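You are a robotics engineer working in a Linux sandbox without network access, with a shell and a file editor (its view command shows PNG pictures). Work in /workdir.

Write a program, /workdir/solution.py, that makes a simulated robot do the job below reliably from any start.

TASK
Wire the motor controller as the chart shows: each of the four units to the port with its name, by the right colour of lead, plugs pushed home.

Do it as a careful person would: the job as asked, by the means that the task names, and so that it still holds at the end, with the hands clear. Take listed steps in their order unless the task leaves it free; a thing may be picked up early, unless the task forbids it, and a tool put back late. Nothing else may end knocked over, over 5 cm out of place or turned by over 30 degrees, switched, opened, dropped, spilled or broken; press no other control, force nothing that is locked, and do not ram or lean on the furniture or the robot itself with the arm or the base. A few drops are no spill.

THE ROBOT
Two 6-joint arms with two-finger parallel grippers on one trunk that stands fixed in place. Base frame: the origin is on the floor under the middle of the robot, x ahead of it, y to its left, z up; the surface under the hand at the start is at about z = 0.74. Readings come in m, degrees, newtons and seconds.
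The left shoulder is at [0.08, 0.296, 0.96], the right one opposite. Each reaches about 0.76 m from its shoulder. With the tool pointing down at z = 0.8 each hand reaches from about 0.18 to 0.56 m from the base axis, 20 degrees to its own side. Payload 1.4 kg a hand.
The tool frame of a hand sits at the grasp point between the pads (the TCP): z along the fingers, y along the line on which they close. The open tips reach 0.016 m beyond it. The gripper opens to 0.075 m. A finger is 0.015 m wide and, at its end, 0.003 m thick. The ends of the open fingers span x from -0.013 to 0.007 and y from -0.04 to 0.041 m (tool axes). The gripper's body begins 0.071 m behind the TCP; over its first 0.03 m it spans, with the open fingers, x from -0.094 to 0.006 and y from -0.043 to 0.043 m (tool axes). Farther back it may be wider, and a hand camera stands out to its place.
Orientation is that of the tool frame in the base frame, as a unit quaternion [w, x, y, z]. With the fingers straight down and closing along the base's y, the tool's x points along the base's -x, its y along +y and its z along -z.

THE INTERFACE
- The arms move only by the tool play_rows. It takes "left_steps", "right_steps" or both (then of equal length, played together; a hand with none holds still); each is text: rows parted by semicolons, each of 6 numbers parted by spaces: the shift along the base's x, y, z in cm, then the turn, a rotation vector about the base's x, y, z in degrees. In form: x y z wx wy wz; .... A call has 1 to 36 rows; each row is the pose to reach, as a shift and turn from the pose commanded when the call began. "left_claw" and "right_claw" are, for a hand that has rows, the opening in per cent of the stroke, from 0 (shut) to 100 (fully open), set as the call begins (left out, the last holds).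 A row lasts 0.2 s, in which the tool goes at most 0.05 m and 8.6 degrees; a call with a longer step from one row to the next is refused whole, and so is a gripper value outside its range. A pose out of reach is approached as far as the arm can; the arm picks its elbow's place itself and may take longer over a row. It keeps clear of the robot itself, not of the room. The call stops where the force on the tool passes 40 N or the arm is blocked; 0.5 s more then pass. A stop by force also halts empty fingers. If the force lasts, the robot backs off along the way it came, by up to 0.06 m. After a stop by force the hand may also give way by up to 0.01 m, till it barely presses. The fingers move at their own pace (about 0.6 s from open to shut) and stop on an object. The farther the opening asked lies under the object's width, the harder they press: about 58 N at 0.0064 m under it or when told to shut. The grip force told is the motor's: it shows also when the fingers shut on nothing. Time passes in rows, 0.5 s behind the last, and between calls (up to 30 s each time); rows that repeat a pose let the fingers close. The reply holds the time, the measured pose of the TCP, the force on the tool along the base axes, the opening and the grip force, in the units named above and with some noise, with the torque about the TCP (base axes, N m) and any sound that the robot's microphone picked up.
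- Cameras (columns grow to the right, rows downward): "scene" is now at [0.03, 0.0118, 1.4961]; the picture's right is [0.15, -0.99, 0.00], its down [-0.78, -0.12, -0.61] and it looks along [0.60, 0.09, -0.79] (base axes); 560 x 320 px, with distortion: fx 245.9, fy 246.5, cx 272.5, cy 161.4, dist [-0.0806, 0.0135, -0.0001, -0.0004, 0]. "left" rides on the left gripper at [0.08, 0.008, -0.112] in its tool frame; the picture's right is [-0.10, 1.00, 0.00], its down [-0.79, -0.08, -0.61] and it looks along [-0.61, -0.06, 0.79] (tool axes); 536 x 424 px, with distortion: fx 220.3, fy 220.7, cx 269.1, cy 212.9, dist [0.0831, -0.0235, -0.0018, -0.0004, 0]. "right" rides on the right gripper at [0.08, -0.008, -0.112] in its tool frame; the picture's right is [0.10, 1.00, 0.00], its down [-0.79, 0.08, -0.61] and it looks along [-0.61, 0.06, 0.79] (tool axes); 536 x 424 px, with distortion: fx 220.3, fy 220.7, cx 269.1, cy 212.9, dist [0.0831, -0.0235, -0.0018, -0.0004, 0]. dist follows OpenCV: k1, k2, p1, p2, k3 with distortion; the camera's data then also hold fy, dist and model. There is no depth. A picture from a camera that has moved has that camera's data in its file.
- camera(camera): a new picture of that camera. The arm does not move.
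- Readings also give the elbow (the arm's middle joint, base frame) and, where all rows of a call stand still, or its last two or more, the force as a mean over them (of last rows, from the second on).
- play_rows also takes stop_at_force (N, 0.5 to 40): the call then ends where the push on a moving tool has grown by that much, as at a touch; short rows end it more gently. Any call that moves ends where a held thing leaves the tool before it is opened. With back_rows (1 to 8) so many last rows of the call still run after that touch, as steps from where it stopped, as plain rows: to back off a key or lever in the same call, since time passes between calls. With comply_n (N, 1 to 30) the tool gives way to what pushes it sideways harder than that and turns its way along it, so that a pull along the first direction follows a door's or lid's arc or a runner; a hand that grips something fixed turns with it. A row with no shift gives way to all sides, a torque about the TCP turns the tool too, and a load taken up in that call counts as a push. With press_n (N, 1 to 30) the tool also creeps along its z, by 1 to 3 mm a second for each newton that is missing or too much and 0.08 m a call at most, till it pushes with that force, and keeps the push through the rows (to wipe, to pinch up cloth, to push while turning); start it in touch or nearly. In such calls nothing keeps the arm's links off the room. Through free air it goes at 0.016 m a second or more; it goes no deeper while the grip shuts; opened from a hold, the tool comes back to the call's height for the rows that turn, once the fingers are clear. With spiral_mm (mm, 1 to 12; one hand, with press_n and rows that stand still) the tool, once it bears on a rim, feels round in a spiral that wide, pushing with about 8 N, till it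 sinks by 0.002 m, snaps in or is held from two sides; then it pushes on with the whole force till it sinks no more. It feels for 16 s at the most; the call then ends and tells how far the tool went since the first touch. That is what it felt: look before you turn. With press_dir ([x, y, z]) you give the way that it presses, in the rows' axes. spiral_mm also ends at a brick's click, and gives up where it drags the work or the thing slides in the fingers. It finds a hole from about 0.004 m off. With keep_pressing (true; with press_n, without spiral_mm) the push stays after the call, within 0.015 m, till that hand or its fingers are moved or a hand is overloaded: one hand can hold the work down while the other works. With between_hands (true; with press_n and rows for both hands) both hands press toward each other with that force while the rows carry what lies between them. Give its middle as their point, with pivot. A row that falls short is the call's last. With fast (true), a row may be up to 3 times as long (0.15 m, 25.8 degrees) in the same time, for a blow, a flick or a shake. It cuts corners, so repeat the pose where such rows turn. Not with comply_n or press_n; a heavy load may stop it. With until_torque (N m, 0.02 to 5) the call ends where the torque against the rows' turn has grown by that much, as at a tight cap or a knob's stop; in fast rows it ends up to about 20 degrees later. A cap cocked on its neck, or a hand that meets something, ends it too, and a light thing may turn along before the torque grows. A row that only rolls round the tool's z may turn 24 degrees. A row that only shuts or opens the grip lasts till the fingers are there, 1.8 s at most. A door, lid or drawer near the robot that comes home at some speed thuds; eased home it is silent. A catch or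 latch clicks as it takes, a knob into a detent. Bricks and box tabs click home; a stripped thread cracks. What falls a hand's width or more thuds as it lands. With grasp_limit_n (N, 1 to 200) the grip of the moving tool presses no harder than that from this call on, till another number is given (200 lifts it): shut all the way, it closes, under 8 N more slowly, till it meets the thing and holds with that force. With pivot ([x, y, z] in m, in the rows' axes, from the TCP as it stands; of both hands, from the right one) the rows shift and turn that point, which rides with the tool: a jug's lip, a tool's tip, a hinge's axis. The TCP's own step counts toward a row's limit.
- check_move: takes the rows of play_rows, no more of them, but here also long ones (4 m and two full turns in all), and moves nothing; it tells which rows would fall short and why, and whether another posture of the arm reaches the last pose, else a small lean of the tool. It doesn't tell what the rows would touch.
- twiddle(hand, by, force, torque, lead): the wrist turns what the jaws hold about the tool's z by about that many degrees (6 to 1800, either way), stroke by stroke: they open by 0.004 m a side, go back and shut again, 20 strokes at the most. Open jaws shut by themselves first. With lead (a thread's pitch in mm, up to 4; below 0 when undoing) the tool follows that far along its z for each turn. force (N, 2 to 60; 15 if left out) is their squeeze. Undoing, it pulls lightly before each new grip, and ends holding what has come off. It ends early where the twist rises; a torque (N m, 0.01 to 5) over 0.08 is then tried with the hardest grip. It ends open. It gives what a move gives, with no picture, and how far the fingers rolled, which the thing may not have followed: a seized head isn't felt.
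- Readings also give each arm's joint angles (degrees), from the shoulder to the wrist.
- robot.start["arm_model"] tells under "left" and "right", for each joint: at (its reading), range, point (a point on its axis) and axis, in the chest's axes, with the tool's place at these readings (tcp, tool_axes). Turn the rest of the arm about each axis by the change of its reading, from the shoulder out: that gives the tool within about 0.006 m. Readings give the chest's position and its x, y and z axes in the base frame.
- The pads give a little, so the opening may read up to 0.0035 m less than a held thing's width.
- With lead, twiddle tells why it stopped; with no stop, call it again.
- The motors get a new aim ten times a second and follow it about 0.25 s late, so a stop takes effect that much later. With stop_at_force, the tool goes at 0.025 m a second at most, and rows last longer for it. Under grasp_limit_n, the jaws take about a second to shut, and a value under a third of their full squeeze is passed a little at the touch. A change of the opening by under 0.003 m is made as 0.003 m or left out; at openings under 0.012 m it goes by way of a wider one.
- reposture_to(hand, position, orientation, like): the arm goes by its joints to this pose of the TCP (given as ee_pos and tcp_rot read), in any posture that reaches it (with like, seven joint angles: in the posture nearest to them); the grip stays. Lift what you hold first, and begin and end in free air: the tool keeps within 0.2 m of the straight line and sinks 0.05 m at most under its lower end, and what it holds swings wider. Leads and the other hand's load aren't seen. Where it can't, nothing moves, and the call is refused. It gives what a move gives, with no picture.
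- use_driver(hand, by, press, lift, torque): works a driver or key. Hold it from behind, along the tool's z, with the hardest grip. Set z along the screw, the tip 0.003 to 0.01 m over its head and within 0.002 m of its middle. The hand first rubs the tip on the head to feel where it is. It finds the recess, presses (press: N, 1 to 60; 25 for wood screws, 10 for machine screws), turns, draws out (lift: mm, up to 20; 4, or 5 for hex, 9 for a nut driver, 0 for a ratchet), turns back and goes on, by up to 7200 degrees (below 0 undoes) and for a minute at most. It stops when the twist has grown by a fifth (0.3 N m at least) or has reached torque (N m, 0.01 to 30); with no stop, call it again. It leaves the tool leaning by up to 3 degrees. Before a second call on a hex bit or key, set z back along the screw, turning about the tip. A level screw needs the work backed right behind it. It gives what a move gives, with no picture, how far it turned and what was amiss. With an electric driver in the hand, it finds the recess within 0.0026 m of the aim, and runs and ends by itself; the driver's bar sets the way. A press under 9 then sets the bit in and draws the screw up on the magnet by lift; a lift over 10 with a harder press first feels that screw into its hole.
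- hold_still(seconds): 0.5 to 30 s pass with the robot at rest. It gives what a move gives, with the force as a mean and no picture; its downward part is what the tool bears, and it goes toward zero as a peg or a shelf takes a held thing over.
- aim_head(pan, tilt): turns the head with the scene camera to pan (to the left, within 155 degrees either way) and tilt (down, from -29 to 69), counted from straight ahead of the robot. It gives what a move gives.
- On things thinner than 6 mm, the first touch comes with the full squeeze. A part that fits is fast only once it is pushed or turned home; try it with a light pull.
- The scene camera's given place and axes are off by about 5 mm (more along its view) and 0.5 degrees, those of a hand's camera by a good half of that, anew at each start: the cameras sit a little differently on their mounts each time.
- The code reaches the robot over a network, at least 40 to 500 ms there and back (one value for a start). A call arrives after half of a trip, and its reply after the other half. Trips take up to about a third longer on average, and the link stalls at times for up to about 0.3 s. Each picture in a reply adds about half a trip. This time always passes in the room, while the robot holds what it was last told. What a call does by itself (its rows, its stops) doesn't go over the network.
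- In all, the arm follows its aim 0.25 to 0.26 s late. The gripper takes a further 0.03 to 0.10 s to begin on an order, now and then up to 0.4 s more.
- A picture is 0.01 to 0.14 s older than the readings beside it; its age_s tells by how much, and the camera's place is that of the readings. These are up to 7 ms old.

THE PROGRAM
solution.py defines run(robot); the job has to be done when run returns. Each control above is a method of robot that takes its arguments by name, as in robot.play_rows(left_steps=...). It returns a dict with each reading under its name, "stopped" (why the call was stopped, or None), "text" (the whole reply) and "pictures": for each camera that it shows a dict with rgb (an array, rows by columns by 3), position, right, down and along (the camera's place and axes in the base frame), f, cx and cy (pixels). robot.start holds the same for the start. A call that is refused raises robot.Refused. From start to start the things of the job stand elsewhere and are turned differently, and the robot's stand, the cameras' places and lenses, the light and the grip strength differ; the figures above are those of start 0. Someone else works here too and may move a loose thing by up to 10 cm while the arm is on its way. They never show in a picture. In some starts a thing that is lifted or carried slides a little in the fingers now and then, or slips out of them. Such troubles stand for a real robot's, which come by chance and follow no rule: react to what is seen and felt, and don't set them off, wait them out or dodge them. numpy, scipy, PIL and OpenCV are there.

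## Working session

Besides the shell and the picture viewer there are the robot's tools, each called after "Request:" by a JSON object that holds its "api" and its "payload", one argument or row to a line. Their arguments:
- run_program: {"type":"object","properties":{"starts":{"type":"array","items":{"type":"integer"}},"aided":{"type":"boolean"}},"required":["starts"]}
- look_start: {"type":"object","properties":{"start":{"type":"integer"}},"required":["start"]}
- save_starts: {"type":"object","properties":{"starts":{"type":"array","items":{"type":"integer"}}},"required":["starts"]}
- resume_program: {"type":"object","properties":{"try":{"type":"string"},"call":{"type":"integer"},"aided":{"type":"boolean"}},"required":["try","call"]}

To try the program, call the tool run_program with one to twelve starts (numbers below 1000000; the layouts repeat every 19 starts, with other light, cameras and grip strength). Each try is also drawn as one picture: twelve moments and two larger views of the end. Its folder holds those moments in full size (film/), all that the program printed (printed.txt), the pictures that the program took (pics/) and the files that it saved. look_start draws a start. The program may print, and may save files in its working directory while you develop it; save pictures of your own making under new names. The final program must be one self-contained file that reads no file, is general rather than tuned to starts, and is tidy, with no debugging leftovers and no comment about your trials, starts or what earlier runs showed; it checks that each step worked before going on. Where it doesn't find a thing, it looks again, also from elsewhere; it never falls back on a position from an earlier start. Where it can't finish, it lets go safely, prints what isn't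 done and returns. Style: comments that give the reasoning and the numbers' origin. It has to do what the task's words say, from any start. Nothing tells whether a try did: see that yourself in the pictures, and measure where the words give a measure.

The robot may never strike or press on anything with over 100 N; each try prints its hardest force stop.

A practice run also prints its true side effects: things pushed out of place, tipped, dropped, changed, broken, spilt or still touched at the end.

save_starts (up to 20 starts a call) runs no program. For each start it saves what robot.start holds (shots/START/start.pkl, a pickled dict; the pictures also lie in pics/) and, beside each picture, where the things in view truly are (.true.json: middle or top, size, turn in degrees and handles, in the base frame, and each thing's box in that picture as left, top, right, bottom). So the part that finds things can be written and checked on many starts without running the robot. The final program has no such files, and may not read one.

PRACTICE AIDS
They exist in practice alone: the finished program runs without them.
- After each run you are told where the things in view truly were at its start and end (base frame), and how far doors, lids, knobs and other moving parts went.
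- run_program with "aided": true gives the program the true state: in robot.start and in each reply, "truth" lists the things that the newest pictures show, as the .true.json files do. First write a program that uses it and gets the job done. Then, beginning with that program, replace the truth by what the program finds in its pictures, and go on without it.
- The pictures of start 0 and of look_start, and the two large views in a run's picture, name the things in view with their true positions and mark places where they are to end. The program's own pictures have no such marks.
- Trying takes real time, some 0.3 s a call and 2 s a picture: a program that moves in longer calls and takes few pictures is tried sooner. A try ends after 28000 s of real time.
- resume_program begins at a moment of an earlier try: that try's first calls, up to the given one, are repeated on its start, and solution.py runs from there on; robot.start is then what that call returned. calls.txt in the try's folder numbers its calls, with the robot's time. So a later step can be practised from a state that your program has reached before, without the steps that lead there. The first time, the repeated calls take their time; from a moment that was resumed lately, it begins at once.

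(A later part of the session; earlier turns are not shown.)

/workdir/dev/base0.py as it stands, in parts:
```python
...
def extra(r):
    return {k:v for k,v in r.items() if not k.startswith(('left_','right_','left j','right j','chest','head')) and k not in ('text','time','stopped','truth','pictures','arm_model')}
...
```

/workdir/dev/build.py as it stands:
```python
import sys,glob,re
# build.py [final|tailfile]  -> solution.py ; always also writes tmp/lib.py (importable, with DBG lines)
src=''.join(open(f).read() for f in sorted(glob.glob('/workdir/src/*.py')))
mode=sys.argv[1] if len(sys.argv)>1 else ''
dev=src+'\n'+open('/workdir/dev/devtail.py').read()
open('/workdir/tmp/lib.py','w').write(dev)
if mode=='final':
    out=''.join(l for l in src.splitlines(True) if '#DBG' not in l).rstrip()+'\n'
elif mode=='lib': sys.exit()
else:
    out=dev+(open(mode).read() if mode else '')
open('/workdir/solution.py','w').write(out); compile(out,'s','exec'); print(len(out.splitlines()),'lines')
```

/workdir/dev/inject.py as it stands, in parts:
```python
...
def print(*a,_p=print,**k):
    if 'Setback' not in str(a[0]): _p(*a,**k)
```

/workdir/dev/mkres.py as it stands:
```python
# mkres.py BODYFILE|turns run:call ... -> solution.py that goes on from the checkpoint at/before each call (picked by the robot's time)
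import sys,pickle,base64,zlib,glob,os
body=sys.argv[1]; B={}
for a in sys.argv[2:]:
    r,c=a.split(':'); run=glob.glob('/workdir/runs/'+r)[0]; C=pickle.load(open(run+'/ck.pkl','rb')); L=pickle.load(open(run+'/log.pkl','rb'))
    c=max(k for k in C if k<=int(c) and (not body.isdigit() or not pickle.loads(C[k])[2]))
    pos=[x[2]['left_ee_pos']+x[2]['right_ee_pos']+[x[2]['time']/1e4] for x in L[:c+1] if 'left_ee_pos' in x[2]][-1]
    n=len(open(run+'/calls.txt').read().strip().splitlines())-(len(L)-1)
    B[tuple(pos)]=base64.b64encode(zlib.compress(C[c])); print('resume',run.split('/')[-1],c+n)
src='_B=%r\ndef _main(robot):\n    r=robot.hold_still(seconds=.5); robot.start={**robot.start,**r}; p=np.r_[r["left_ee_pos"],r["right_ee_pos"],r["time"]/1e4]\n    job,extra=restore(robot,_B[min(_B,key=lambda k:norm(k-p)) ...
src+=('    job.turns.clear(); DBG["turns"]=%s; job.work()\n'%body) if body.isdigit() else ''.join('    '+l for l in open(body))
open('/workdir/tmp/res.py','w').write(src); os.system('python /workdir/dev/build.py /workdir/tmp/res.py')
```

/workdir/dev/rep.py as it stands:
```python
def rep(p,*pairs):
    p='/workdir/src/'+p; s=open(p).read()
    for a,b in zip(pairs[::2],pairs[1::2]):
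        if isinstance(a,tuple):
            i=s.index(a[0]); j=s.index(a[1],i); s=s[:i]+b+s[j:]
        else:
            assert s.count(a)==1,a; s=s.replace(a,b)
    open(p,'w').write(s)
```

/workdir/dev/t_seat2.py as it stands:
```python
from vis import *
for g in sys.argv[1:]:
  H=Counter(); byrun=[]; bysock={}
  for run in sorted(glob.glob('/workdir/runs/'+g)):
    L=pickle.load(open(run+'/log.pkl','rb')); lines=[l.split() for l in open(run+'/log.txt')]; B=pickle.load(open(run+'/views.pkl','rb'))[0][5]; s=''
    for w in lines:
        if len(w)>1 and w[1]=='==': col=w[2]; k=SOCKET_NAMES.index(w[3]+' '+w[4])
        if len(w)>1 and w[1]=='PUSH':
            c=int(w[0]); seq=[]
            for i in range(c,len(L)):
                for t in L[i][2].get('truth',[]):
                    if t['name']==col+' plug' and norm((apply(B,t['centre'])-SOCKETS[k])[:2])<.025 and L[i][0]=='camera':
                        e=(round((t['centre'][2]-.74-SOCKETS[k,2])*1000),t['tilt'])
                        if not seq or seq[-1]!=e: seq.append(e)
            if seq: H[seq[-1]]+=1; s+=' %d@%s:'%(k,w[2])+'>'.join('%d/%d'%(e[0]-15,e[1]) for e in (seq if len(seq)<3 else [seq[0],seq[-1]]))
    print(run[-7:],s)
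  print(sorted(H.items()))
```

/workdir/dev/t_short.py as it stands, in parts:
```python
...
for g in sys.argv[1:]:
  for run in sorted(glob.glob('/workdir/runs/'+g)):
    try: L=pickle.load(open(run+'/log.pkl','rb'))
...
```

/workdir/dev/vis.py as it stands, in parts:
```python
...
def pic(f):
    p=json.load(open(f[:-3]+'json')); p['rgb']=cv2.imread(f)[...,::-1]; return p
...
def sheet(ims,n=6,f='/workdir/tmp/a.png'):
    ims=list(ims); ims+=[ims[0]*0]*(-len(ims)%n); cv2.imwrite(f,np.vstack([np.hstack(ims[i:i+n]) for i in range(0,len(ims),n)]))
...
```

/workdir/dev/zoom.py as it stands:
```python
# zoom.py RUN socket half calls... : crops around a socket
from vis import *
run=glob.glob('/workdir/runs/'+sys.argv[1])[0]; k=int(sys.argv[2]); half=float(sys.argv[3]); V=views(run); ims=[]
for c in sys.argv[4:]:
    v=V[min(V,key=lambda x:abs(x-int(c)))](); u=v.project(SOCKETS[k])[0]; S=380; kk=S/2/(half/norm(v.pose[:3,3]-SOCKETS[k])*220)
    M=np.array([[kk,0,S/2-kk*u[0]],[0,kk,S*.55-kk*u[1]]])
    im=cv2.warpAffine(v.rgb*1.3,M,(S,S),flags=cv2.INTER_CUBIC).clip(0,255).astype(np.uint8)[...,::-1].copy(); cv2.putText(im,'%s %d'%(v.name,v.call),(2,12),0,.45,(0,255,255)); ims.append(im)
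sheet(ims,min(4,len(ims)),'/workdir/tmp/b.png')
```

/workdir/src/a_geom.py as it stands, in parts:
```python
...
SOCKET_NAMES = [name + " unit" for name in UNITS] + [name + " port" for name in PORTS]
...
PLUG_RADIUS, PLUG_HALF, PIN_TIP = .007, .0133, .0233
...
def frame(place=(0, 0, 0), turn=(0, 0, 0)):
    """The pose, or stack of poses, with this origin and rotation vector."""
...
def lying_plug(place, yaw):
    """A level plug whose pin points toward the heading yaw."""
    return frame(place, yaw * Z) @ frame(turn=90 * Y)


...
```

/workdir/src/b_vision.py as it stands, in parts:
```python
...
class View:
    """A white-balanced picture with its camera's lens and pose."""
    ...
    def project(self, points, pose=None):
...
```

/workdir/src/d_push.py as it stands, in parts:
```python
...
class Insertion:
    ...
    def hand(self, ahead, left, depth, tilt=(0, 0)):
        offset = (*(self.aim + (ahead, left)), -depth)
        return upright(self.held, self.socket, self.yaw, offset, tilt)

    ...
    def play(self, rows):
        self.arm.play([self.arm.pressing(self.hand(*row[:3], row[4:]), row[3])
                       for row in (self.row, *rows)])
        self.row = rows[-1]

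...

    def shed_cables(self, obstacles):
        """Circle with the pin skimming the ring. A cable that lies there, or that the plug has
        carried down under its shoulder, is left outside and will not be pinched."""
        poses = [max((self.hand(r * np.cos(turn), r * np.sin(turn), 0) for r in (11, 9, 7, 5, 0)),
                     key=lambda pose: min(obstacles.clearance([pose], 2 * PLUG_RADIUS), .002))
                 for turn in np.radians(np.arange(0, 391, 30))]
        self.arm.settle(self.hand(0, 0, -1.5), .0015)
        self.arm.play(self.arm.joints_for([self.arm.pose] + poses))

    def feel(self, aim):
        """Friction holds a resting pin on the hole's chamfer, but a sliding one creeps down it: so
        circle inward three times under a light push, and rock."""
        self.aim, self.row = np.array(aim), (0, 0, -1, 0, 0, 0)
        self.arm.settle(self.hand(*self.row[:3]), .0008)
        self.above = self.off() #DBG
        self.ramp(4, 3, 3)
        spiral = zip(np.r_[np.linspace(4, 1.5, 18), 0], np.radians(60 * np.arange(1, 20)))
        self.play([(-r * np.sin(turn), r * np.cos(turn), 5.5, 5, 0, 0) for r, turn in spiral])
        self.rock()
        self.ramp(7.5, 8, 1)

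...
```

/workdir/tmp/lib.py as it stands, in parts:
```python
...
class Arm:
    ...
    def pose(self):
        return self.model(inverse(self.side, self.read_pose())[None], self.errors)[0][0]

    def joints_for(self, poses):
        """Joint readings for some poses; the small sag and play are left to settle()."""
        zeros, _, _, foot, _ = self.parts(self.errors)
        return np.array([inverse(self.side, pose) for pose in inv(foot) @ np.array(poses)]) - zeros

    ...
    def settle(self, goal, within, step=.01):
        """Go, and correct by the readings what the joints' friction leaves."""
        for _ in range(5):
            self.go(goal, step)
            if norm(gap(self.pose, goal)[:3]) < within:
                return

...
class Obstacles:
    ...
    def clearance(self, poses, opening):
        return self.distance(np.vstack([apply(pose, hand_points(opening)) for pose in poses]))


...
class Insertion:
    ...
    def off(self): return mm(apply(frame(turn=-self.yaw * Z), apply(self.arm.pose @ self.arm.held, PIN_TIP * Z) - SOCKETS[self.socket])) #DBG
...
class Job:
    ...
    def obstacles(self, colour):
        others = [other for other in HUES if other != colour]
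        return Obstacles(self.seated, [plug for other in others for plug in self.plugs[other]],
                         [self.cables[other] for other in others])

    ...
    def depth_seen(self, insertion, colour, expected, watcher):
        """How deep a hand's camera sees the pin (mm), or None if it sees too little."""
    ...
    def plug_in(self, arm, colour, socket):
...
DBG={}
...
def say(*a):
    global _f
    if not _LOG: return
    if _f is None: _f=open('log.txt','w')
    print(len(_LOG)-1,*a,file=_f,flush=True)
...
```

Request:
{"api": "run_program", "payload": {
  "starts": [120,121,122,123,124,125,126,127,128,129]
}}

```text
start 120: the program ran to its end; ended at 1100 s after 674 calls; force stops 0; side effects: none; picture: runs/048_start120/film.png
truly, at the start (base frame, m): yellow lead middle [0.42, -0.125, 0.743]; yellow plug middle [0.472, 0.134, 0.747], turned 143.0 degrees; yellow plug middle [0.368, -0.385, 0.747], turned -3.0 degrees; red lead middle [0.346, -0.048, 0.743]; red plug middle [0.329, 0.216, 0.747], turned 176.0 degrees; red plug middle [0.368, -0.312, 0.747], turned 12.0 degrees; blue lead middle [0.356, 0.118, 0.744]; blue plug middle [0.343, 0.381, 0.747], turned 9.0 degrees; blue plug middle [0.322, -0.139, 0.747], turned -22.0 degrees; green lead middle [0.428, 0.089, 0.743]; green plug middle [0.436, 0.354, 0.747], turned 6.0 degrees; green plug middle [0.423, -0.175, 0.747], turned 179.0 degrees
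truly, at the end (base frame, m): yellow lead middle [0.496, 0.133, 0.805]; yellow plug middle [0.527, 0.309, 0.791], turned -87.0 degrees; yellow plug middle [0.533, 0.036, 0.815], turned -152.0 degrees; red lead middle [0.522, -0.074, 0.841]; red plug middle [0.533, 0.088, 0.816], turned -20.0 degrees; red plug middle [0.528, -0.28, 0.806], turned 32.0 degrees; blue lead middle [0.508, 0.082, 0.803]; blue plug middle [0.527, 0.207, 0.785], turned -10.0 degrees; blue plug middle [0.533, -0.068, 0.816], turned -59.0 degrees; green lead middle [0.547, -0.032, 0.84]; green plug middle [0.533, -0.016, 0.815], turned -31.0 degrees; green plug middle [0.527, -0.18, 0.795], turned 116.0 degrees
Setback: the fingers closed to 2 mm, not on the yellow plug.
All eight plugs are home.

start 121: the program ran to its end; ended at 820 s after 480 calls; force stops 0; side effects: none; picture: runs/048_start121/film.png
truly, at the start (base frame, m): yellow lead middle [0.396, -0.068, 0.744]; yellow plug middle [0.447, 0.19, 0.747], turned -15.0 degrees; yellow plug middle [0.376, -0.331, 0.747], turned 170.0 degrees; red lead middle [0.287, 0.035, 0.743]; red plug middle [0.29, 0.299, 0.747], turned 36.0 degrees; red plug middle [0.286, -0.23, 0.747], turned 168.0 degrees; blue lead middle [0.388, 0.097, 0.744]; blue plug middle [0.398, 0.354, 0.747], turned -177.0 degrees; blue plug middle [0.269, -0.121, 0.747], turned -51.0 degrees; green lead middle [0.426, -0.009, 0.743]; green plug middle [0.423, 0.255, 0.747], turned 9.0 degrees; green plug middle [0.429, -0.274, 0.747], turned 9.0 degrees
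truly, at the end (base frame, m): yellow lead middle [0.497, 0.129, 0.805]; yellow plug middle [0.527, 0.309, 0.79], turned 85.0 degrees; yellow plug middle [0.533, 0.036, 0.816], turned -151.0 degrees; red lead middle [0.578, -0.11, 0.873]; red plug middle [0.533, 0.088, 0.816], turned -23.0 degrees; red plug middle [0.527, -0.28, 0.805], turned 152.0 degrees; blue lead middle [0.497, 0.066, 0.811]; blue plug middle [0.527, 0.207, 0.785], turned -102.0 degrees; blue plug middle [0.534, -0.068, 0.816], turned -71.0 degrees; green lead middle [0.497, -0.033, 0.806]; green plug middle [0.527, -0.18, 0.795], turned -81.0 degrees
All eight plugs are home.

start 122: the program ran to its end; ended at 685 s after 416 calls; force stops 0; side effects: none; picture: runs/048_start122/film.png
truly, at the start (base frame, m): yellow lead middle [0.399, -0.007, 0.743]; yellow plug middle [0.398, 0.258, 0.747], turned 172.0 degrees; yellow plug middle [0.4, -0.272, 0.747], turned 8.0 degrees; red lead middle [0.307, -0.066, 0.743]; red plug middle [0.283, 0.197, 0.747], turned 177.0 degrees; red plug middle [0.334, -0.33, 0.747], turned 14.0 degrees; blue lead middle [0.34, 0.112, 0.743]; blue plug middle [0.319, 0.376, 0.747], turned 13.0 degrees; blue plug middle [0.363, -0.151, 0.747], turned 177.0 degrees; green lead middle [0.428, 0.089, 0.743]; green plug middle [0.424, 0.353, 0.747], turned 9.0 degrees; green plug middle [0.432, -0.176, 0.747], turned 9.0 degrees
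truly, at the end (base frame, m): yellow lead middle [0.503, 0.172, 0.805]; yellow plug middle [0.527, 0.31, 0.79], turned -31.0 degrees; yellow plug middle [0.533, 0.036, 0.815], turned -145.0 degrees; red lead middle [0.576, -0.108, 0.886]; red plug middle [0.533, 0.088, 0.815], turned -25.0 degrees; red plug middle [0.528, -0.28, 0.805], turned 148.0 degrees; blue lead middle [0.493, 0.064, 0.813]; blue plug middle [0.527, 0.207, 0.785], turned -12.0 degrees; blue plug middle [0.533, -0.068, 0.815], turned 141.0 degrees; green lead middle [0.548, -0.036, 0.84]; green plug middle [0.533, -0.016, 0.815], turned -33.0 degrees; green plug middle [0.527, -0.18, 0.795], turned 96.0 degrees
All eight plugs are home.

start 123: the program ran to its end; ended at 768 s after 467 calls; force stops 0; side effects: none; picture: runs/048_start123/film.png
truly, at the start (base frame, m): yellow lead middle [0.413, -0.116, 0.743]; yellow plug middle [0.396, 0.148, 0.747], turned 176.0 degrees; yellow plug middle [0.431, -0.381, 0.747], turned 12.0 degrees; red lead middle [0.348, -0.086, 0.743]; red plug middle [0.324, 0.178, 0.747], turned 179.0 degrees; red plug middle [0.363, -0.35, 0.747], turned 11.0 degrees; blue lead middle [0.358, 0.056, 0.743]; blue plug middle [0.334, 0.32, 0.747], turned 13.0 degrees; blue plug middle [0.382, -0.208, 0.747], turned 177.0 degrees; green lead middle [0.459, 0.142, 0.743]; green plug middle [0.45, 0.406, 0.747], turned 10.0 degrees; green plug middle [0.469, -0.123, 0.747], turned 10.0 degrees
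truly, at the end (base frame, m): yellow lead middle [0.53, 0.122, 0.833]; yellow plug middle [0.527, 0.31, 0.79], turned 29.0 degrees; yellow plug middle [0.533, 0.036, 0.815], turned -153.0 degrees; red lead middle [0.576, -0.111, 0.876]; red plug middle [0.533, 0.088, 0.815], turned -24.0 degrees; red plug middle [0.527, -0.28, 0.805], turned 101.0 degrees; blue lead middle [0.52, 0.044, 0.835]; blue plug middle [0.527, 0.207, 0.785], turned -12.0 degrees; blue plug middle [0.533, -0.068, 0.815], turned 117.0 degrees; green lead middle [0.529, -0.03, 0.835]; green plug middle [0.533, -0.016, 0.815], turned -34.0 degrees; green plug middle [0.527, -0.18, 0.795], turned -166.0 degrees
All eight plugs are home.

start 124: the program ran to its end; ended at 803 s after 495 calls; force stops 0; side effects: none; picture: runs/048_start124/film.png
truly, at the start (base frame, m): yellow lead middle [0.428, -0.15, 0.743]; yellow plug middle [0.496, 0.095, 0.747], turned -50.0 degrees; yellow plug middle [0.425, -0.413, 0.747], turned 173.0 degrees; red lead middle [0.343, -0.172, 0.743]; red plug middle [0.321, 0.092, 0.747], turned 20.0 degrees; red plug middle [0.369, -0.436, 0.747], turned 176.0 degrees; blue lead middle [0.401, 0.078, 0.743]; blue plug middle [0.437, 0.34, 0.747], turned 36.0 degrees; blue plug middle [0.379, -0.185, 0.747], turned 41.0 degrees; green lead middle [0.424, -0.03, 0.746]; green plug middle [0.373, 0.215, 0.747], turned 23.0 degrees; green plug middle [0.321, -0.24, 0.748], turned 119.0 degrees
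truly, at the end (base frame, m): yellow lead middle [0.522, 0.085, 0.811]; yellow plug middle [0.527, 0.259, 0.79], turned -96.0 degrees; red lead middle [0.517, -0.137, 0.864]; red plug middle [0.533, 0.038, 0.815], turned 108.0 degrees; red plug middle [0.527, -0.33, 0.805], turned 175.0 degrees; blue lead middle [0.565, 0.035, 0.838]; blue plug middle [0.526, 0.157, 0.788], turned -12.0 degrees; blue plug middle [0.533, -0.118, 0.815], turned 170.0 degrees; green lead middle [0.498, -0.087, 0.813]; green plug middle [0.533, -0.066, 0.815], turned 53.0 degrees; green plug middle [0.527, -0.23, 0.795], turned 9.0 degrees
All eight plugs are home.

start 125: the program ran to its end; ended at 805 s after 432 calls; force stops 0; side effects: none; picture: runs/048_start125/film.png
truly, at the start (base frame, m): yellow lead middle [0.392, -0.048, 0.744]; yellow plug middle [0.382, 0.21, 0.747], turned -10.0 degrees; yellow plug middle [0.424, -0.309, 0.747], turned 176.0 degrees; red lead middle [0.327, -0.052, 0.743]; red plug middle [0.276, 0.208, 0.747], turned -179.0 degrees; red plug middle [0.378, -0.311, 0.747], turned 19.0 degrees; blue lead middle [0.4, 0.109, 0.744]; blue plug middle [0.454, 0.352, 0.747], turned 17.0 degrees; blue plug middle [0.361, -0.131, 0.747], turned -163.0 degrees; green lead middle [0.377, 0.03, 0.744]; green plug middle [0.409, 0.29, 0.747], turned 168.0 degrees; green plug middle [0.384, -0.232, 0.747], turned 10.0 degrees
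truly, at the end (base frame, m): yellow lead middle [0.531, 0.134, 0.831]; yellow plug middle [0.528, 0.31, 0.79], turned -180.0 degrees; yellow plug middle [0.533, 0.035, 0.816], turned -152.0 degrees; red lead middle [0.55, -0.113, 0.868]; red plug middle [0.533, 0.088, 0.815], turned -23.0 degrees; red plug middle [0.528, -0.28, 0.806], turned 153.0 degrees; blue lead middle [0.555, 0.067, 0.83]; blue plug middle [0.527, 0.207, 0.785], turned -10.0 degrees; blue plug middle [0.533, -0.068, 0.815], turned 141.0 degrees; green lead middle [0.485, -0.056, 0.794]; green plug middle [0.533, -0.016, 0.815], turned -34.0 degrees; green plug middle [0.527, -0.18, 0.796], turned -170.0 degrees
All eight plugs are home.

start 126: the program ran to its end; ended at 731 s after 403 calls; force stops 0; side effects: none; picture: runs/048_start126/film.png
truly, at the start (base frame, m): yellow lead middle [0.405, 0.047, 0.743]; yellow plug middle [0.4, 0.312, 0.747], turned 173.0 degrees; yellow plug middle [0.409, -0.217, 0.747], turned 9.0 degrees; red lead middle [0.299, -0.016, 0.743]; red plug middle [0.313, 0.249, 0.747], turned 169.0 degrees; red plug middle [0.286, -0.28, 0.747], turned 5.0 degrees; blue lead middle [0.351, 0.032, 0.743]; blue plug middle [0.356, 0.297, 0.747], turned 7.0 degrees; blue plug middle [0.347, -0.233, 0.747], turned 171.0 degrees; green lead middle [0.441, 0.04, 0.743]; green plug middle [0.441, 0.305, 0.747], turned 8.0 degrees; green plug middle [0.441, -0.225, 0.747], turned 8.0 degrees
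truly, at the end (base frame, m): yellow lead middle [0.604, 0.18, 0.878]; yellow plug middle [0.527, 0.31, 0.79], turned -27.0 degrees; yellow plug middle [0.533, 0.036, 0.815], turned -150.0 degrees; red lead middle [0.571, -0.109, 0.892]; red plug middle [0.533, 0.088, 0.815], turned -23.0 degrees; red plug middle [0.527, -0.28, 0.805], turned 154.0 degrees; blue lead middle [0.507, 0.077, 0.8]; blue plug middle [0.528, 0.207, 0.785], turned 22.0 degrees; blue plug middle [0.533, -0.068, 0.815], turned -154.0 degrees; green lead middle [0.55, -0.04, 0.84]; green plug middle [0.533, -0.016, 0.815], turned -37.0 degrees; green plug middle [0.527, -0.18, 0.795], turned 17.0 degrees
All eight plugs are home.

start 127: the program ran to its end; ended at 843 s after 482 calls; force stops 0; side effects: none; picture: runs/048_start127/film.png
truly, at the start (base frame, m): yellow lead middle [0.409, 0.153, 0.743]; yellow plug middle [0.402, 0.415, 0.747], turned 5.0 degrees; yellow plug middle [0.395, -0.107, 0.747], turned 176.0 degrees; red lead middle [0.318, 0.041, 0.743]; red plug middle [0.334, 0.305, 0.747], turned 168.0 degrees; red plug middle [0.303, -0.223, 0.747], turned 5.0 degrees; blue lead middle [0.417, -0.028, 0.744]; blue plug middle [0.369, 0.231, 0.747], turned -180.0 degrees; blue plug middle [0.46, -0.288, 0.747], turned 17.0 degrees; green lead middle [0.447, 0.12, 0.744]; green plug middle [0.433, 0.384, 0.747], turned 9.0 degrees; green plug middle [0.48, -0.142, 0.753], turned -90.0 degrees
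truly, at the end (base frame, m): yellow lead middle [0.495, 0.21, 0.796]; yellow plug middle [0.527, 0.36, 0.79], turned 8.0 degrees; yellow plug middle [0.533, 0.085, 0.815], turned -148.0 degrees; red lead middle [0.573, -0.059, 0.888]; red plug middle [0.533, 0.138, 0.815], turned -20.0 degrees; red plug middle [0.527, -0.23, 0.805], turned 156.0 degrees; blue lead middle [0.546, 0.103, 0.84]; blue plug middle [0.527, 0.257, 0.785], turned -96.0 degrees; blue plug middle [0.533, -0.018, 0.815], turned -143.0 degrees; green lead middle [0.536, 0.007, 0.839]; green plug middle [0.533, 0.034, 0.815], turned -27.0 degrees; green plug middle [0.527, -0.131, 0.795], turned 109.0 degrees
All eight plugs are home.

start 128: the program ran to its end; ended at 756 s after 412 calls; force stops 0; side effects: none; picture: runs/048_start128/film.png
truly, at the start (base frame, m): yellow lead middle [0.402, -0.027, 0.743]; yellow plug middle [0.397, 0.238, 0.747], turned 173.0 degrees; yellow plug middle [0.407, -0.292, 0.747], turned 9.0 degrees; red lead middle [0.288, 0.023, 0.743]; red plug middle [0.285, 0.287, 0.747], turned 172.0 degrees; red plug middle [0.293, -0.242, 0.747], turned 9.0 degrees; blue lead middle [0.333, 0.14, 0.743]; blue plug middle [0.313, 0.404, 0.747], turned 13.0 degrees; blue plug middle [0.355, -0.124, 0.747], turned 176.0 degrees; green lead middle [0.426, 0.071, 0.743]; green plug middle [0.435, 0.336, 0.747], turned 6.0 degrees; green plug middle [0.417, -0.194, 0.747], turned 6.0 degrees
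truly, at the end (base frame, m): yellow lead middle [0.535, 0.182, 0.831]; yellow plug middle [0.528, 0.36, 0.79], turned -113.0 degrees; yellow plug middle [0.533, 0.086, 0.815], turned -148.0 degrees; red lead middle [0.57, -0.059, 0.892]; red plug middle [0.533, 0.138, 0.815], turned -19.0 degrees; red plug middle [0.527, -0.23, 0.805], turned 159.0 degrees; blue lead middle [0.527, 0.088, 0.843]; blue plug middle [0.527, 0.257, 0.785], turned -3.0 degrees; blue plug middle [0.533, -0.018, 0.815], turned 131.0 degrees; green lead middle [0.611, -0.031, 0.859]; green plug middle [0.533, 0.034, 0.815], turned -21.0 degrees; green plug middle [0.527, -0.13, 0.795], turned -78.0 degrees
All eight plugs are home.

start 129: the program ran to its end; ended at 1198 s after 580 calls; force stops 0; side effects: none; picture: runs/048_start129/film.png
truly, at the start (base frame, m): yellow lead middle [0.388, -0.107, 0.743]; yellow plug middle [0.41, 0.157, 0.747], turned 7.0 degrees; yellow plug middle [0.368, -0.371, 0.747], turned 4.0 degrees; red lead middle [0.299, -0.082, 0.743]; red plug middle [0.29, 0.183, 0.747], turned 174.0 degrees; red plug middle [0.309, -0.346, 0.747], turned 10.0 degrees; blue lead middle [0.357, 0.012, 0.743]; blue plug middle [0.349, 0.276, 0.747], turned 10.0 degrees; blue plug middle [0.365, -0.253, 0.747], turned 174.0 degrees; green lead middle [0.41, 0.011, 0.743]; green plug middle [0.391, 0.275, 0.747], turned 12.0 degrees; green plug middle [0.428, -0.253, 0.747], turned 12.0 degrees
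truly, at the end (base frame, m): yellow lead middle [0.522, 0.073, 0.831]; yellow plug middle [0.527, 0.26, 0.791], turned -4.0 degrees; yellow plug middle [0.533, -0.014, 0.815], turned -150.0 degrees; red lead middle [0.551, -0.163, 0.871]; red plug middle [0.533, 0.038, 0.815], turned -30.0 degrees; red plug middle [0.527, -0.33, 0.805], turned 168.0 degrees; blue lead middle [0.495, 0.011, 0.808]; blue plug middle [0.527, 0.157, 0.785], turned -17.0 degrees; blue plug middle [0.533, -0.118, 0.815], turned 142.0 degrees; green lead middle [0.537, -0.097, 0.834]; green plug middle [0.527, -0.23, 0.795], turned 1.0 degrees
Setback: the fingers closed to 0 mm, not on the yellow cable.
Setback: the fingers closed to 0 mm, not on the yellow cable.
All eight plugs are home.
```

```bash
cd /workdir; ls runs/048_start124/film; python -c "
import cv2
im=cv2.imread('runs/048_start124/film.png'); print(im.shape)
cv2.imwrite('tmp/b.png',im[im.shape[0]*58//100:])"; ls runs/048_start124/pics/*.png | sed 's/.*\///; s/.png//; s/_scene/S/; s/_left/l/; s/_right/r/' | tr '\n' ' '
```

```text
00_0s.png
01_30s.png
02_81s.png
03_111s.png
04_168s.png
05_230s.png
06_342s.png
07_453s.png
08_556s.png
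09_647s.png
10_725s.png
11_803s.png
(1000, 1280, 3)
000l 000r 000S 005S 007l 010l 012l 015l 018l 023l 025l 028l 032l 034l 036l 040r 043r 045r 048r 051r 056r 058r 061r 065r 067r 069r 073S 075l 078l 080l 085l 087l 095l 097r 114r 122l 131S 133r 135r 137r 141r 143r 150r 151l 166l 172l 180S 182r 184r 186r 190r 192r 200r 201l 213l 223l 231S 233l 235l 237l 239l 241l 243l 246l 248l 250l 252l 255r 257r 260r 262r 264r 266r 268r 270r 272r 274r 278l 292S 294l 298l 300l 313S 315l 317l 319l 322l 324l 331l 332r 346r 351l 358S 361l 363l 365l 369l 371l 380l 381r 394r 401l 408S 410r 412r 414r 418r 420r 426r 427l 438l 443l 451S 453r 455r 457r 461r 463r 469r 470l 483l 488l 496S 498r 500r 502r 506r 508r 515r 516l 530l 537l 544S 
```

View /workdir/tmp/b.png

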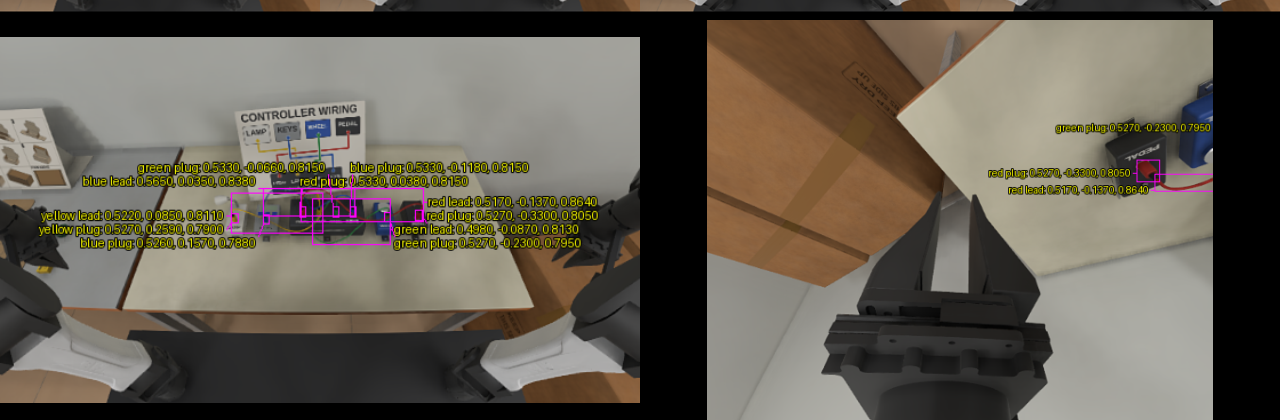

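```bash
cd /workdir/dev; cat > zf.py <<'E'
# zf.py RUN x y z half names... : crops round a base-frame point, for runs without logs
from vis import *
run=glob.glob('/workdir/runs/'+sys.argv[1])[0]; P=np.array(sys.argv[2:5],float); half=float(sys.argv[5]); ims=[]
for c in sys.argv[6:]:
    v=View(pic(glob.glob(run+'/pics/%03d_*.png'%int(c))[0])); u=v.project(P)[0]; S=400; kk=S/2/(half/norm(v.pose[:3,3]-P)*220)
    M=np.array([[kk,0,S/2-kk*u[0]],[0,kk,S*.5-kk*u[1]]])
    im=cv2.warpAffine(v.rgb*1.15,M,(S,S),flags=cv2.INTER_CUBIC).clip(0,255).astype(np.uint8)[...,::-1].copy(); cv2.putText(im,c,(2,12),0,.45,(0,255,255)); ims.append(im)
sheet(ims,min(4,len(ims)),'/workdir/tmp/b.png')
E
python zf.py 048_start124 .527 .157 .78 .05 380 381 394 401; sed -n '328,362p' ../runs/048_start124/calls.txt | awk '{printf "%s:%s:%s ", $1,$2,substr($4,1,3)}'
```

```text
328:517.9:pla 329:518.0:cam 330:519.9:pla 331:521.7:pla 332:523.2:pla 333:527.4:pla 334:528.4:pla 335:530.4:pla 336:535.1:pla 337:535.2:cam 338:535.4:cam 339:537.5:pla 340:540.9:pla 341:542.1:pla 342:543.1:pla 343:544.1:pla 344:545.1:pla 345:546.1:pla 346:547.5:pla 347:552.0:pla 348:554.8:pla 349:555.8:pla 350:555.9:cam 351:557.3:pla 352:558.5:pla 353:561.3:pla 354:562.5:pla 355:565.3:pla 356:567.3:pla 357:567.4:cam 358:569.2:pla 359:570.8:pla 360:572.6:pla 361:577.0:pla 362:580.2:pla 
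```

View /workdir/tmp/b.png

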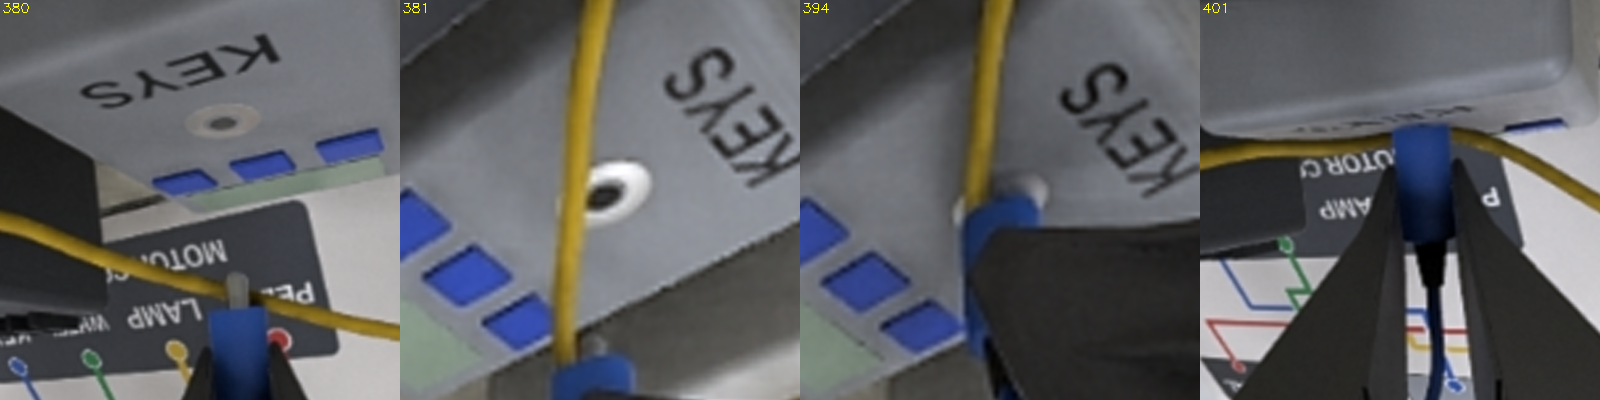

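```bash
cd /workdir/dev; for r in ../runs/03[2-9]* ../runs/04[0-4]*; do grep -H "TROUBLE.*\(snap\|hole\|force\|blocked\|high\)" $r/log.txt 2>/dev/null | sed 's/..\/runs\///; s/\/log.txt//' | cut -c1-95; done; python t_seat2.py '03[2-9]*' '04[0-3]*' 2>&1 | grep -o "^[a-z_0-9]*start[0-9]*\|^tart[0-9]*\| [0-9]@[0-9]*:[^ ]*[2-9]/[0-9]*[^ ]*" | tr '\n' ' '; ls ../runs/*/pics -d | tr '\n' ' ' | sed 's/..\/runs\///g; s/\/pics//g'; ls ../data ../data/aim | tr '\n' ' '
```

```text
032_start41:337 TROUBLE stopped in row 3 (left hand): the arm was blocked; the commanded pose i
033_start19:263 TROUBLE stopped in row 3 (right hand): the arm was blocked; the commanded pose 
033_start23:250 TROUBLE the green plug does not find the hole of the WHEEL unit
033_start23:303 TROUBLE the plug does not snap into the WHEEL unit
034_start29:207 TROUBLE stopped in row 3 (right hand): the force on the tool passed its limit a
034_start43:353 TROUBLE the green plug does not find the hole of the WHEEL unit
034_start43:871 TROUBLE stopped in row 3 (left hand): the arm was blocked; the commanded pose i
034_start43:1050 TROUBLE stopped in row 8 (left hand): the force on the tool passed its limit a
034_start45:283 TROUBLE the plug does not snap into the WHEEL unit
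034_start45:338 TROUBLE the plug does not snap into the WHEEL unit
034_start45:1090 TROUBLE stopped in row 3 (right hand): the arm was blocked; the commanded pose
034_start45:1146 TROUBLE the plug does not snap into the WHEEL unit
034_start46:736 TROUBLE stopped in row 1 (left hand): the arm was blocked; the commanded pose i
034_start50:333 TROUBLE the plug does not snap into the KEYS port
034_start50:405 TROUBLE the plug does not snap into the KEYS port
034_start50:761 TROUBLE stopped in row 3 (right hand): the force on the tool passed its limit a
040_start29:41 TROUBLE stopped in row 3 (right hand): the force on the tool passed its limit at
042_start61:253 TROUBLE the plug does not snap into the LAMP unit
043_start50:19 TROUBLE the blue plug stands high in the KEYS port
043_start50:88 TROUBLE stopped in row 15 (right hand): the force on the tool passed its limit a
044_start74:101 TROUBLE the plug does not snap into the WHEEL port
tart104 start38 start39 start40 start41 start42 start19 start23 start25 start36 start22 start29 start30 start43 start45 start46 start50 start52 start50 032_start104 032_start38 032_start39 032_start40 032_start41 032_start42 033_start19 033_start23 033_start25 033_start36 034_start22 034_start29 034_start30 034_start43 034_start45 034_start46 034_start50 034_start52 035_start50 036_start30 037_start8 038_start50 039_start45 040_start29 041_start46 042_start57 042_start58 042_start59 042_start60 042_start61 042_start62 042_start63 042_start64 042_start65 042_start66 043_start50 044_start67 044_start68 044_start69 044_start70 044_start71 044_start72 044_start73 044_start74 044_start75 044_start80 045_start71 046_start74 047_start71 048_start120 048_start121 048_start122 048_start123 048_start124 048_start125 048_start126 048_start127 048_start128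 048_start129 ../data: 032_start104.pkl 032_start38.pkl 032_start39.pkl 032_start40.pkl 032_start41.pkl 032_start42.pkl 033_start19.pkl 033_start23.pkl 033_start25.pkl 033_start36.pkl 034_start22.pkl 034_start29.pkl 034_start30.pkl 034_start43.pkl 034_start45.pkl 034_start46.pkl 034_start50.pkl aim lie  ../data/aim: 032_start104.pkl 032_start38.pkl 032_start39.pkl 032_start40.pkl 032_start41.pkl 032_start42.pkl 033_start19.pkl 033_start23.pkl 033_start25.pkl 033_start36.pkl 034_start22.pkl 034_start29.pkl 034_start30.pkl 034_start43.pkl 034_start45.pkl 034_start46.pkl 034_start50.pkl 034_start52.pkl 
```

```bash
cd /workdir/dev; cat > /tmp/tail.py <<'E'
DBG['turns']=6
_cs=Job.check_seat
def _cs2(self,ins,colour):
    say('  eased',ins.off()); self.depth_seen(ins,colour,8,self.arms[1]); return _cs(self,ins,colour)
Job.check_seat=_cs2
E
python build.py /tmp/tail.py
```

```text
1584 lines
```

Request:
{"api": "run_program", "payload": {
  "starts": [124],
  "aided": true
}}

```text
start 124: the program ran to its end; ended at 470 s after 293 calls; force stops 0; side effects: none; picture: runs/049_start124/film.png
truly, at the start (base frame, m): yellow lead middle [0.428, -0.15, 0.743]; yellow plug middle [0.496, 0.095, 0.747], turned -50.0 degrees; yellow plug middle [0.425, -0.413, 0.747], turned 173.0 degrees; red lead middle [0.343, -0.172, 0.743]; red plug middle [0.321, 0.092, 0.747], turned 20.0 degrees; red plug middle [0.369, -0.436, 0.747], turned 176.0 degrees; blue lead middle [0.401, 0.078, 0.743]; blue plug middle [0.437, 0.34, 0.747], turned 36.0 degrees; blue plug middle [0.379, -0.185, 0.747], turned 41.0 degrees; green lead middle [0.424, -0.03, 0.746]; green plug middle [0.373, 0.215, 0.747], turned 23.0 degrees; green plug middle [0.321,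 -0.24, 0.748], turned 119.0 degrees
truly, at the end (base frame, m): yellow lead middle [0.449, 0.061, 0.792]; yellow plug middle [0.304, 0.251, 0.747], turned 17.0 degrees; yellow plug middle [0.533, -0.014, 0.815], turned -150.0 degrees; red lead middle [0.341, -0.172, 0.743]; red plug middle [0.321, 0.092, 0.747], turned 178.0 degrees; red plug middle [0.369, -0.435, 0.747], turned 13.0 degrees; blue lead middle [0.401, 0.078, 0.743]; blue plug middle [0.437, 0.34, 0.747], turned 2.0 degrees; blue plug middle [0.379, -0.185, 0.747], turned 175.0 degrees; green lead middle [0.496, -0.098, 0.801]; green plug middle [0.533, -0.066, 0.815], turned 51.0 degrees; green plug middle [0.527, -0.23, 0.795], turned -81.0 degrees
```

```bash
cd /workdir/dev; cp ../tmp/final_v2.py ../solution.py; python tr.py '049*'; tail -32 ../runs/049_start124/log.txt | tr -s ' ' | cut -c1-120 | grep -v "near\|look"
```

```text
124 gp:t17 gu:L gu:t13 yp:t17 yu:D yu:L 603s
202 tap 0.7 0 [2.4 1.3 2.8] [-1.6 1. -7.5] sunk 3.6
205 ! play_rows None snap
207 PUSH 17 [ -7.9 1.5 -20.6] [ 5. 3. 13.]
208 eased [ 0.4 -0.1 -9.8]
209 fit [-0. -0.2 2.1] [-0. 0.] [0.52] TRUE [12. 9. 0.] tilt 1
209 depth 10.1 0.52
210 fit [ 0.4 -0. 2.9] [ 0. -0.] [1.] TRUE [11. 9. 1.] tilt 1
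210 depth 10.9 1.0
217 survey r(-210,136,94) r(-165,-399,-80) y(-39,138,-134) b(-153,-145,-86) b(-93,385,81) ev 6:0.40 2:0.42
217 == yellow LAMP unit
217 SWEEP - 2 5 6
258 SWEPT
258 pinch left [-66.3 84.8 15.1] az 27 el -70.9 443.1 [-203.6 111. 40.9]
266 drag 0.0023
267 way 0.0023 [5.7, -6.4, -3.3]
268 way 0.0023 [2.0, -2.1, -2.6]
269 way 0.0023 [0.6, 1.7, 0.0]
274 survey r(-210,137,91) r(-165,-399,-80) y(-187,165,88) b(-153,-145,-85) b(-92,385,81) ev 2:0.43 6:0.48
274 == yellow LAMP unit
276 see [-188.5 164. 6.9] az 91 el 0.1 [0.88]
278 see [-187.9 162.3 7.1] az 92 el -0.1 [0.97]
279 grasp left move [-188.3 172.9 17.5] az -88 el -60.0
284 down [-0.5 -1.5 0.2]
285 held 0.0134 [-3.3 0. 14.3] az 0 el -29.9
285 lay [-235. 300. 8.] az 95 el 0.0 0.015
293 real s 603 cpu 30
```

```bash
cd /workdir/dev; cat > /tmp/body124.py <<'E'
job.seated={0,2,5,6}; job.link.sounds='snap'*4; arm=job.arms[0]; arm.opening=0; job.taken=lying_plug((-.1,.38,.007),90)
arm.held=frame((.0012,0,.0105),58*Y)@frame(turn=0*Z)
for a in job.arms: a.opening=0
try: job.plug_in(arm,'blue',1)
except Trouble as t: say('TROUBLE',t)
say([t['centre'] for t in job.link.readings['truth'] if t['name']=='blue plug'])
print(''.join(l for l in open('log.txt') if any(k in l for k in ('!','PUSH','tap','TROUBLE','depth','[['))))
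E
python mkres.py /tmp/body124.py 049_start124:292
```

```text
1590 lines
resume 049_start124 271
```

Request:
{"api": "resume_program", "payload": {
  "try": "048_start124",
  "call": 330,
  "aided": true
}}

```text
start 124: the program ran to its end; ended at 565 s after 24 calls; force stops 0; side effects: blue lead a is still touched; picture: runs/050_start124/film.png
truly, at the start (base frame, m): yellow lead middle [0.428, -0.15, 0.743]; yellow plug middle [0.496, 0.095, 0.747], turned -50.0 degrees; yellow plug middle [0.425, -0.413, 0.747], turned 173.0 degrees; red lead middle [0.343, -0.172, 0.743]; red plug middle [0.321, 0.092, 0.747], turned 20.0 degrees; red plug middle [0.369, -0.436, 0.747], turned 176.0 degrees; blue lead middle [0.401, 0.078, 0.743]; blue plug middle [0.437, 0.34, 0.747], turned 36.0 degrees; blue plug middle [0.379, -0.185, 0.747], turned 41.0 degrees; green lead middle [0.424, -0.03, 0.746]; green plug middle [0.373, 0.215, 0.747], turned 23.0 degrees; green plug middle [0.321, -0.24, 0.748], turned 119.0 degrees
truly, at the end (base frame, m): yellow lead middle [0.519, 0.083, 0.813]; yellow plug middle [0.527, 0.259, 0.79], turned -96.0 degrees; yellow plug middle [0.533, -0.014, 0.815], turned -151.0 degrees; red lead middle [0.343, -0.172, 0.743]; red plug middle [0.321, 0.092, 0.747], turned 18.0 degrees; red plug middle [0.369, -0.436, 0.747], turned 178.0 degrees; blue lead middle [0.474, 0.018, 0.808]; blue plug middle [0.524, 0.157, 0.808], turned -19.0 degrees; blue plug middle [0.375, -0.171, 0.748], turned 174.0 degrees; green lead middle [0.498, -0.088, 0.812]; green plug middle [0.533, -0.066, 0.815], turned 52.0 degrees; wiring chart middle [0.758, 0.035, 0.873], turned -82.0 degrees
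9   ring [[-0.1, -0.0], [0.0, -0.1]]
17   depth 5.5 0.88
17   tap 0.7 0 [0.3 0.  0.3] [-2.3  1.8 -8.3] sunk 5.5
22   PUSH 23 [-10.7   0.7 -23.5] [ 0.  0. 23.]
24 TROUBLE the plug does not snap into the KEYS unit
24 [[0.524, 0.157, 0.808], [0.375, -0.171, 0.748]]
```

```bash
cd /workdir/dev; cat > /tmp/ed.py <<'E'
from rep import rep
rep('d_push.py',('    def shed_cables','    def feel'),'''    def shed_cables(self, obstacles):
        """A cable that lies against the pin would be carried down by the plug's shoulder and
        pinched. So rise to free it, come down in a widening helix, from which a cable slips off
        before it is bent far, and circle once more with the pin skimming the ring."""
        def around(turns, radius, height):
            way = radius * np.array([np.cos(2 * np.pi * turns), np.sin(2 * np.pi * turns)])
            return max((self.hand(*(share * way), -height) for share in (1, .8, .6, .4, 0)),
                       key=lambda pose: min(obstacles.clearance([pose], 2 * PLUG_RADIUS), .002))

        helix = [around(turns, 7 + turns, 48 - 7.5 * turns) for turns in np.linspace(0, 6, 61)]
        circle = [around(turns, 11, 0) for turns in np.linspace(0, 1.1, 14)]
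        for start, poses in ((helix[0], helix), (around(0, 11, 1.5), circle)):
            self.arm.settle(start, .0015)
            self.arm.play(self.arm.joints_for([self.arm.pose] + poses))

''')
E
python - < /tmp/ed.py; python mkres.py /tmp/body124.py 049_start124:292
```

```text
1596 lines
resume 049_start124 271
```

Request:
{"api": "resume_program", "payload": {
  "try": "048_start124",
  "call": 330,
  "aided": true
}}

```text
start 124: the program ran to its end; ended at 590 s after 35 calls; force stops 0; side effects: none; picture: runs/051_start124/film.png
truly, at the start (base frame, m): yellow lead middle [0.428, -0.15, 0.743]; yellow plug middle [0.496, 0.095, 0.747], turned -50.0 degrees; yellow plug middle [0.425, -0.413, 0.747], turned 173.0 degrees; red lead middle [0.343, -0.172, 0.743]; red plug middle [0.321, 0.092, 0.747], turned 20.0 degrees; red plug middle [0.369, -0.436, 0.747], turned 176.0 degrees; blue lead middle [0.401, 0.078, 0.743]; blue plug middle [0.437, 0.34, 0.747], turned 36.0 degrees; blue plug middle [0.379, -0.185, 0.747], turned 41.0 degrees; green lead middle [0.424, -0.03, 0.746]; green plug middle [0.373, 0.215, 0.747], turned 23.0 degrees; green plug middle [0.321, -0.24, 0.748], turned 119.0 degrees
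truly, at the end (base frame, m): yellow lead middle [0.514, 0.081, 0.815]; yellow plug middle [0.527, 0.259, 0.79], turned -96.0 degrees; yellow plug middle [0.533, -0.014, 0.815], turned -151.0 degrees; red lead middle [0.343, -0.172, 0.743]; red plug middle [0.321, 0.092, 0.747], turned 18.0 degrees; red plug middle [0.369, -0.436, 0.747], turned 178.0 degrees; blue lead middle [0.475, 0.017, 0.802]; blue plug middle [0.527, 0.157, 0.785], turned -18.0 degrees; blue plug middle [0.375, -0.175, 0.748], turned 176.0 degrees; green lead middle [0.498, -0.089, 0.811]; green plug middle [0.533, -0.066, 0.815], turned 52.0 degrees; green plug middle [0.527, -0.23, 0.795], turned 9.0 degrees; wiring chart middle [0.758, 0.035, 0.873], turned -82.0 degrees
9   ring [[-0.1, -0.0], [0.0, -0.2]]
25   depth 5.5 0.96
25   tap 0.7 0 [0.7 0.5 1.6] [-1.6  1.3 -8.1] sunk 5.5
27    ! play_rows None snap
29   PUSH 17 [ -9.    0.  -22.4] [-2.  2. 20.]
31   depth 10.5 0.57
35 [[0.527, 0.157, 0.785], [0.375, -0.175, 0.748]]
```

```bash
cd /workdir/dev; sed -e 's/    c=max(k for k in C if k<=int(c) and .*/    c=max(k for k in C if k<=int(c) and len(pickle.loads(C[k])[2])==4); C[c]=C[min(k for k in C if k>c)]/' mkres.py > mkaim.py; cat > /tmp/body.py <<'E'
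colour,socket,name,yaw=extra[:4]; arm=job.arms[name=='right']; job.taken=lying_plug((-.17,.2*arm.side,.007),90)
job.aim=lambda *a:yaw
try: job.plug_in(arm,colour,socket)
except Trouble as t: say('TROUBLE',t)
print(SOCKET_NAMES[socket],''.join(l for l in open('log.txt') if any(k in l for k in ('!','PUSH','tap','TROUBLE','depth'))))
E
python mkaim.py /tmp/body.py 044_start74:93 042_start61:250 034_start50:330 032_start41:335 033_start19:260 034_start50:400; for a in "042_start61 0 .04 233 234 246" ; do python zoom.py $a; done; cp ../tmp/b.png ../tmp/c.png; grep -n " ring \| == " ../runs/032_start41/log.txt ../runs/033_start19/log.txt ../runs/034_start50/log.txt | awk -F: '{print $1,$3}' | awk '($1~/41/&&$2>280&&$2<337)||($1~/19/&&$2>200&&$2<263)||($1~/50/&&$2>280&&$2<405)' | cut -c9-70
```

```text
1594 lines
resume 044_start74 80
resume 042_start61 231
resume 034_start50 309
resume 032_start41 318
resume 033_start19 230
resume 034_start50 382
032_start41/log.txt 306 == red PEDAL port
032_start41/log.txt 320   ring [[0.0, -0.1], [-0.0, -0.1]]
033_start19/log.txt 218 == green WHEEL unit
033_start19/log.txt 232   ring [[-0.0, -0.0], [-0.0, 0.0]]
034_start50/log.txt 297 == blue KEYS port
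034_start50/log.txt 311   ring [None, None]
034_start50/log.txt 350 == blue KEYS unit
034_start50/log.txt 369 == blue KEYS port
034_start50/log.txt 384   ring [None, None]
```

Request:
{"api": "resume_program", "payload": {
  "try": "044_start74",
  "call": 80,
  "aided": true
}}

```text
start 74: the program ran to its end; ended at 149 s after 8 calls; force stops 0; side effects: green lead a is still touched; picture: runs/052_start74/film.png
truly, at the start (base frame, m): yellow lead middle [0.388, -0.032, 0.744]; yellow plug middle [0.389, 0.23, 0.747], turned -174.0 degrees; yellow plug middle [0.379, -0.297, 0.747], turned 6.0 degrees; red lead middle [0.321, 0.012, 0.743]; red plug middle [0.311, 0.277, 0.747], turned 174.0 degrees; red plug middle [0.332, -0.253, 0.747], turned 10.0 degrees; blue lead middle [0.396, -0.036, 0.743]; blue plug middle [0.35, 0.223, 0.747], turned 8.0 degrees; blue plug middle [0.445, -0.294, 0.747], turned -178.0 degrees; green lead middle [0.421, 0.08, 0.744]; green plug middle [0.439, 0.343, 0.747], turned 5.0 degrees; green plug middle [0.363, -0.176, 0.747], turned 151.0 degrees
truly, at the end (base frame, m): yellow lead middle [0.388, -0.032, 0.744]; yellow plug middle [0.389, 0.23, 0.747], turned -175.0 degrees; yellow plug middle [0.379, -0.297, 0.747], turned 6.0 degrees; red lead middle [0.321, 0.012, 0.743]; red plug middle [0.311, 0.277, 0.747], turned 174.0 degrees; red plug middle [0.332, -0.253, 0.747], turned 10.0 degrees; blue lead middle [0.396, -0.036, 0.743]; blue plug middle [0.35, 0.223, 0.747], turned 8.0 degrees; blue plug middle [0.445, -0.294, 0.747], turned -177.0 degrees; green lead middle [0.495, -0.037, 0.808]; green plug middle [0.545, -0.016, 0.825], turned -33.0 degrees; green plug middle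 [0.374, -0.168, 0.747], turned -5.0 degrees; wiring chart middle [0.755, -0.009, 0.873], turned -86.0 degrees
on.yaw, *aim) #DBG
    ~~~~~~~~~~^^^^^^^^^^^^^^^^^^^^^^^^^^^^^^^^^^^^^^^^^^^^^^^^^^^^^
  File "solution.py", line 1575, in checkpoint
    _CK[len(_LOG)-1]=_pk.dumps((st(job),[st(a) for a in job.arms],extra)); job.link.robot=r; _pk.dump(_CK,open('ck.pkl','wb'))
                     ~~~~~~~~~^^^^^^^^^^^^^^^^^^^^^^^^^^^^^^^^^^^^^^^^^^^
AttributeError: Can't get local object '_main.<locals>.<lambda>'
```

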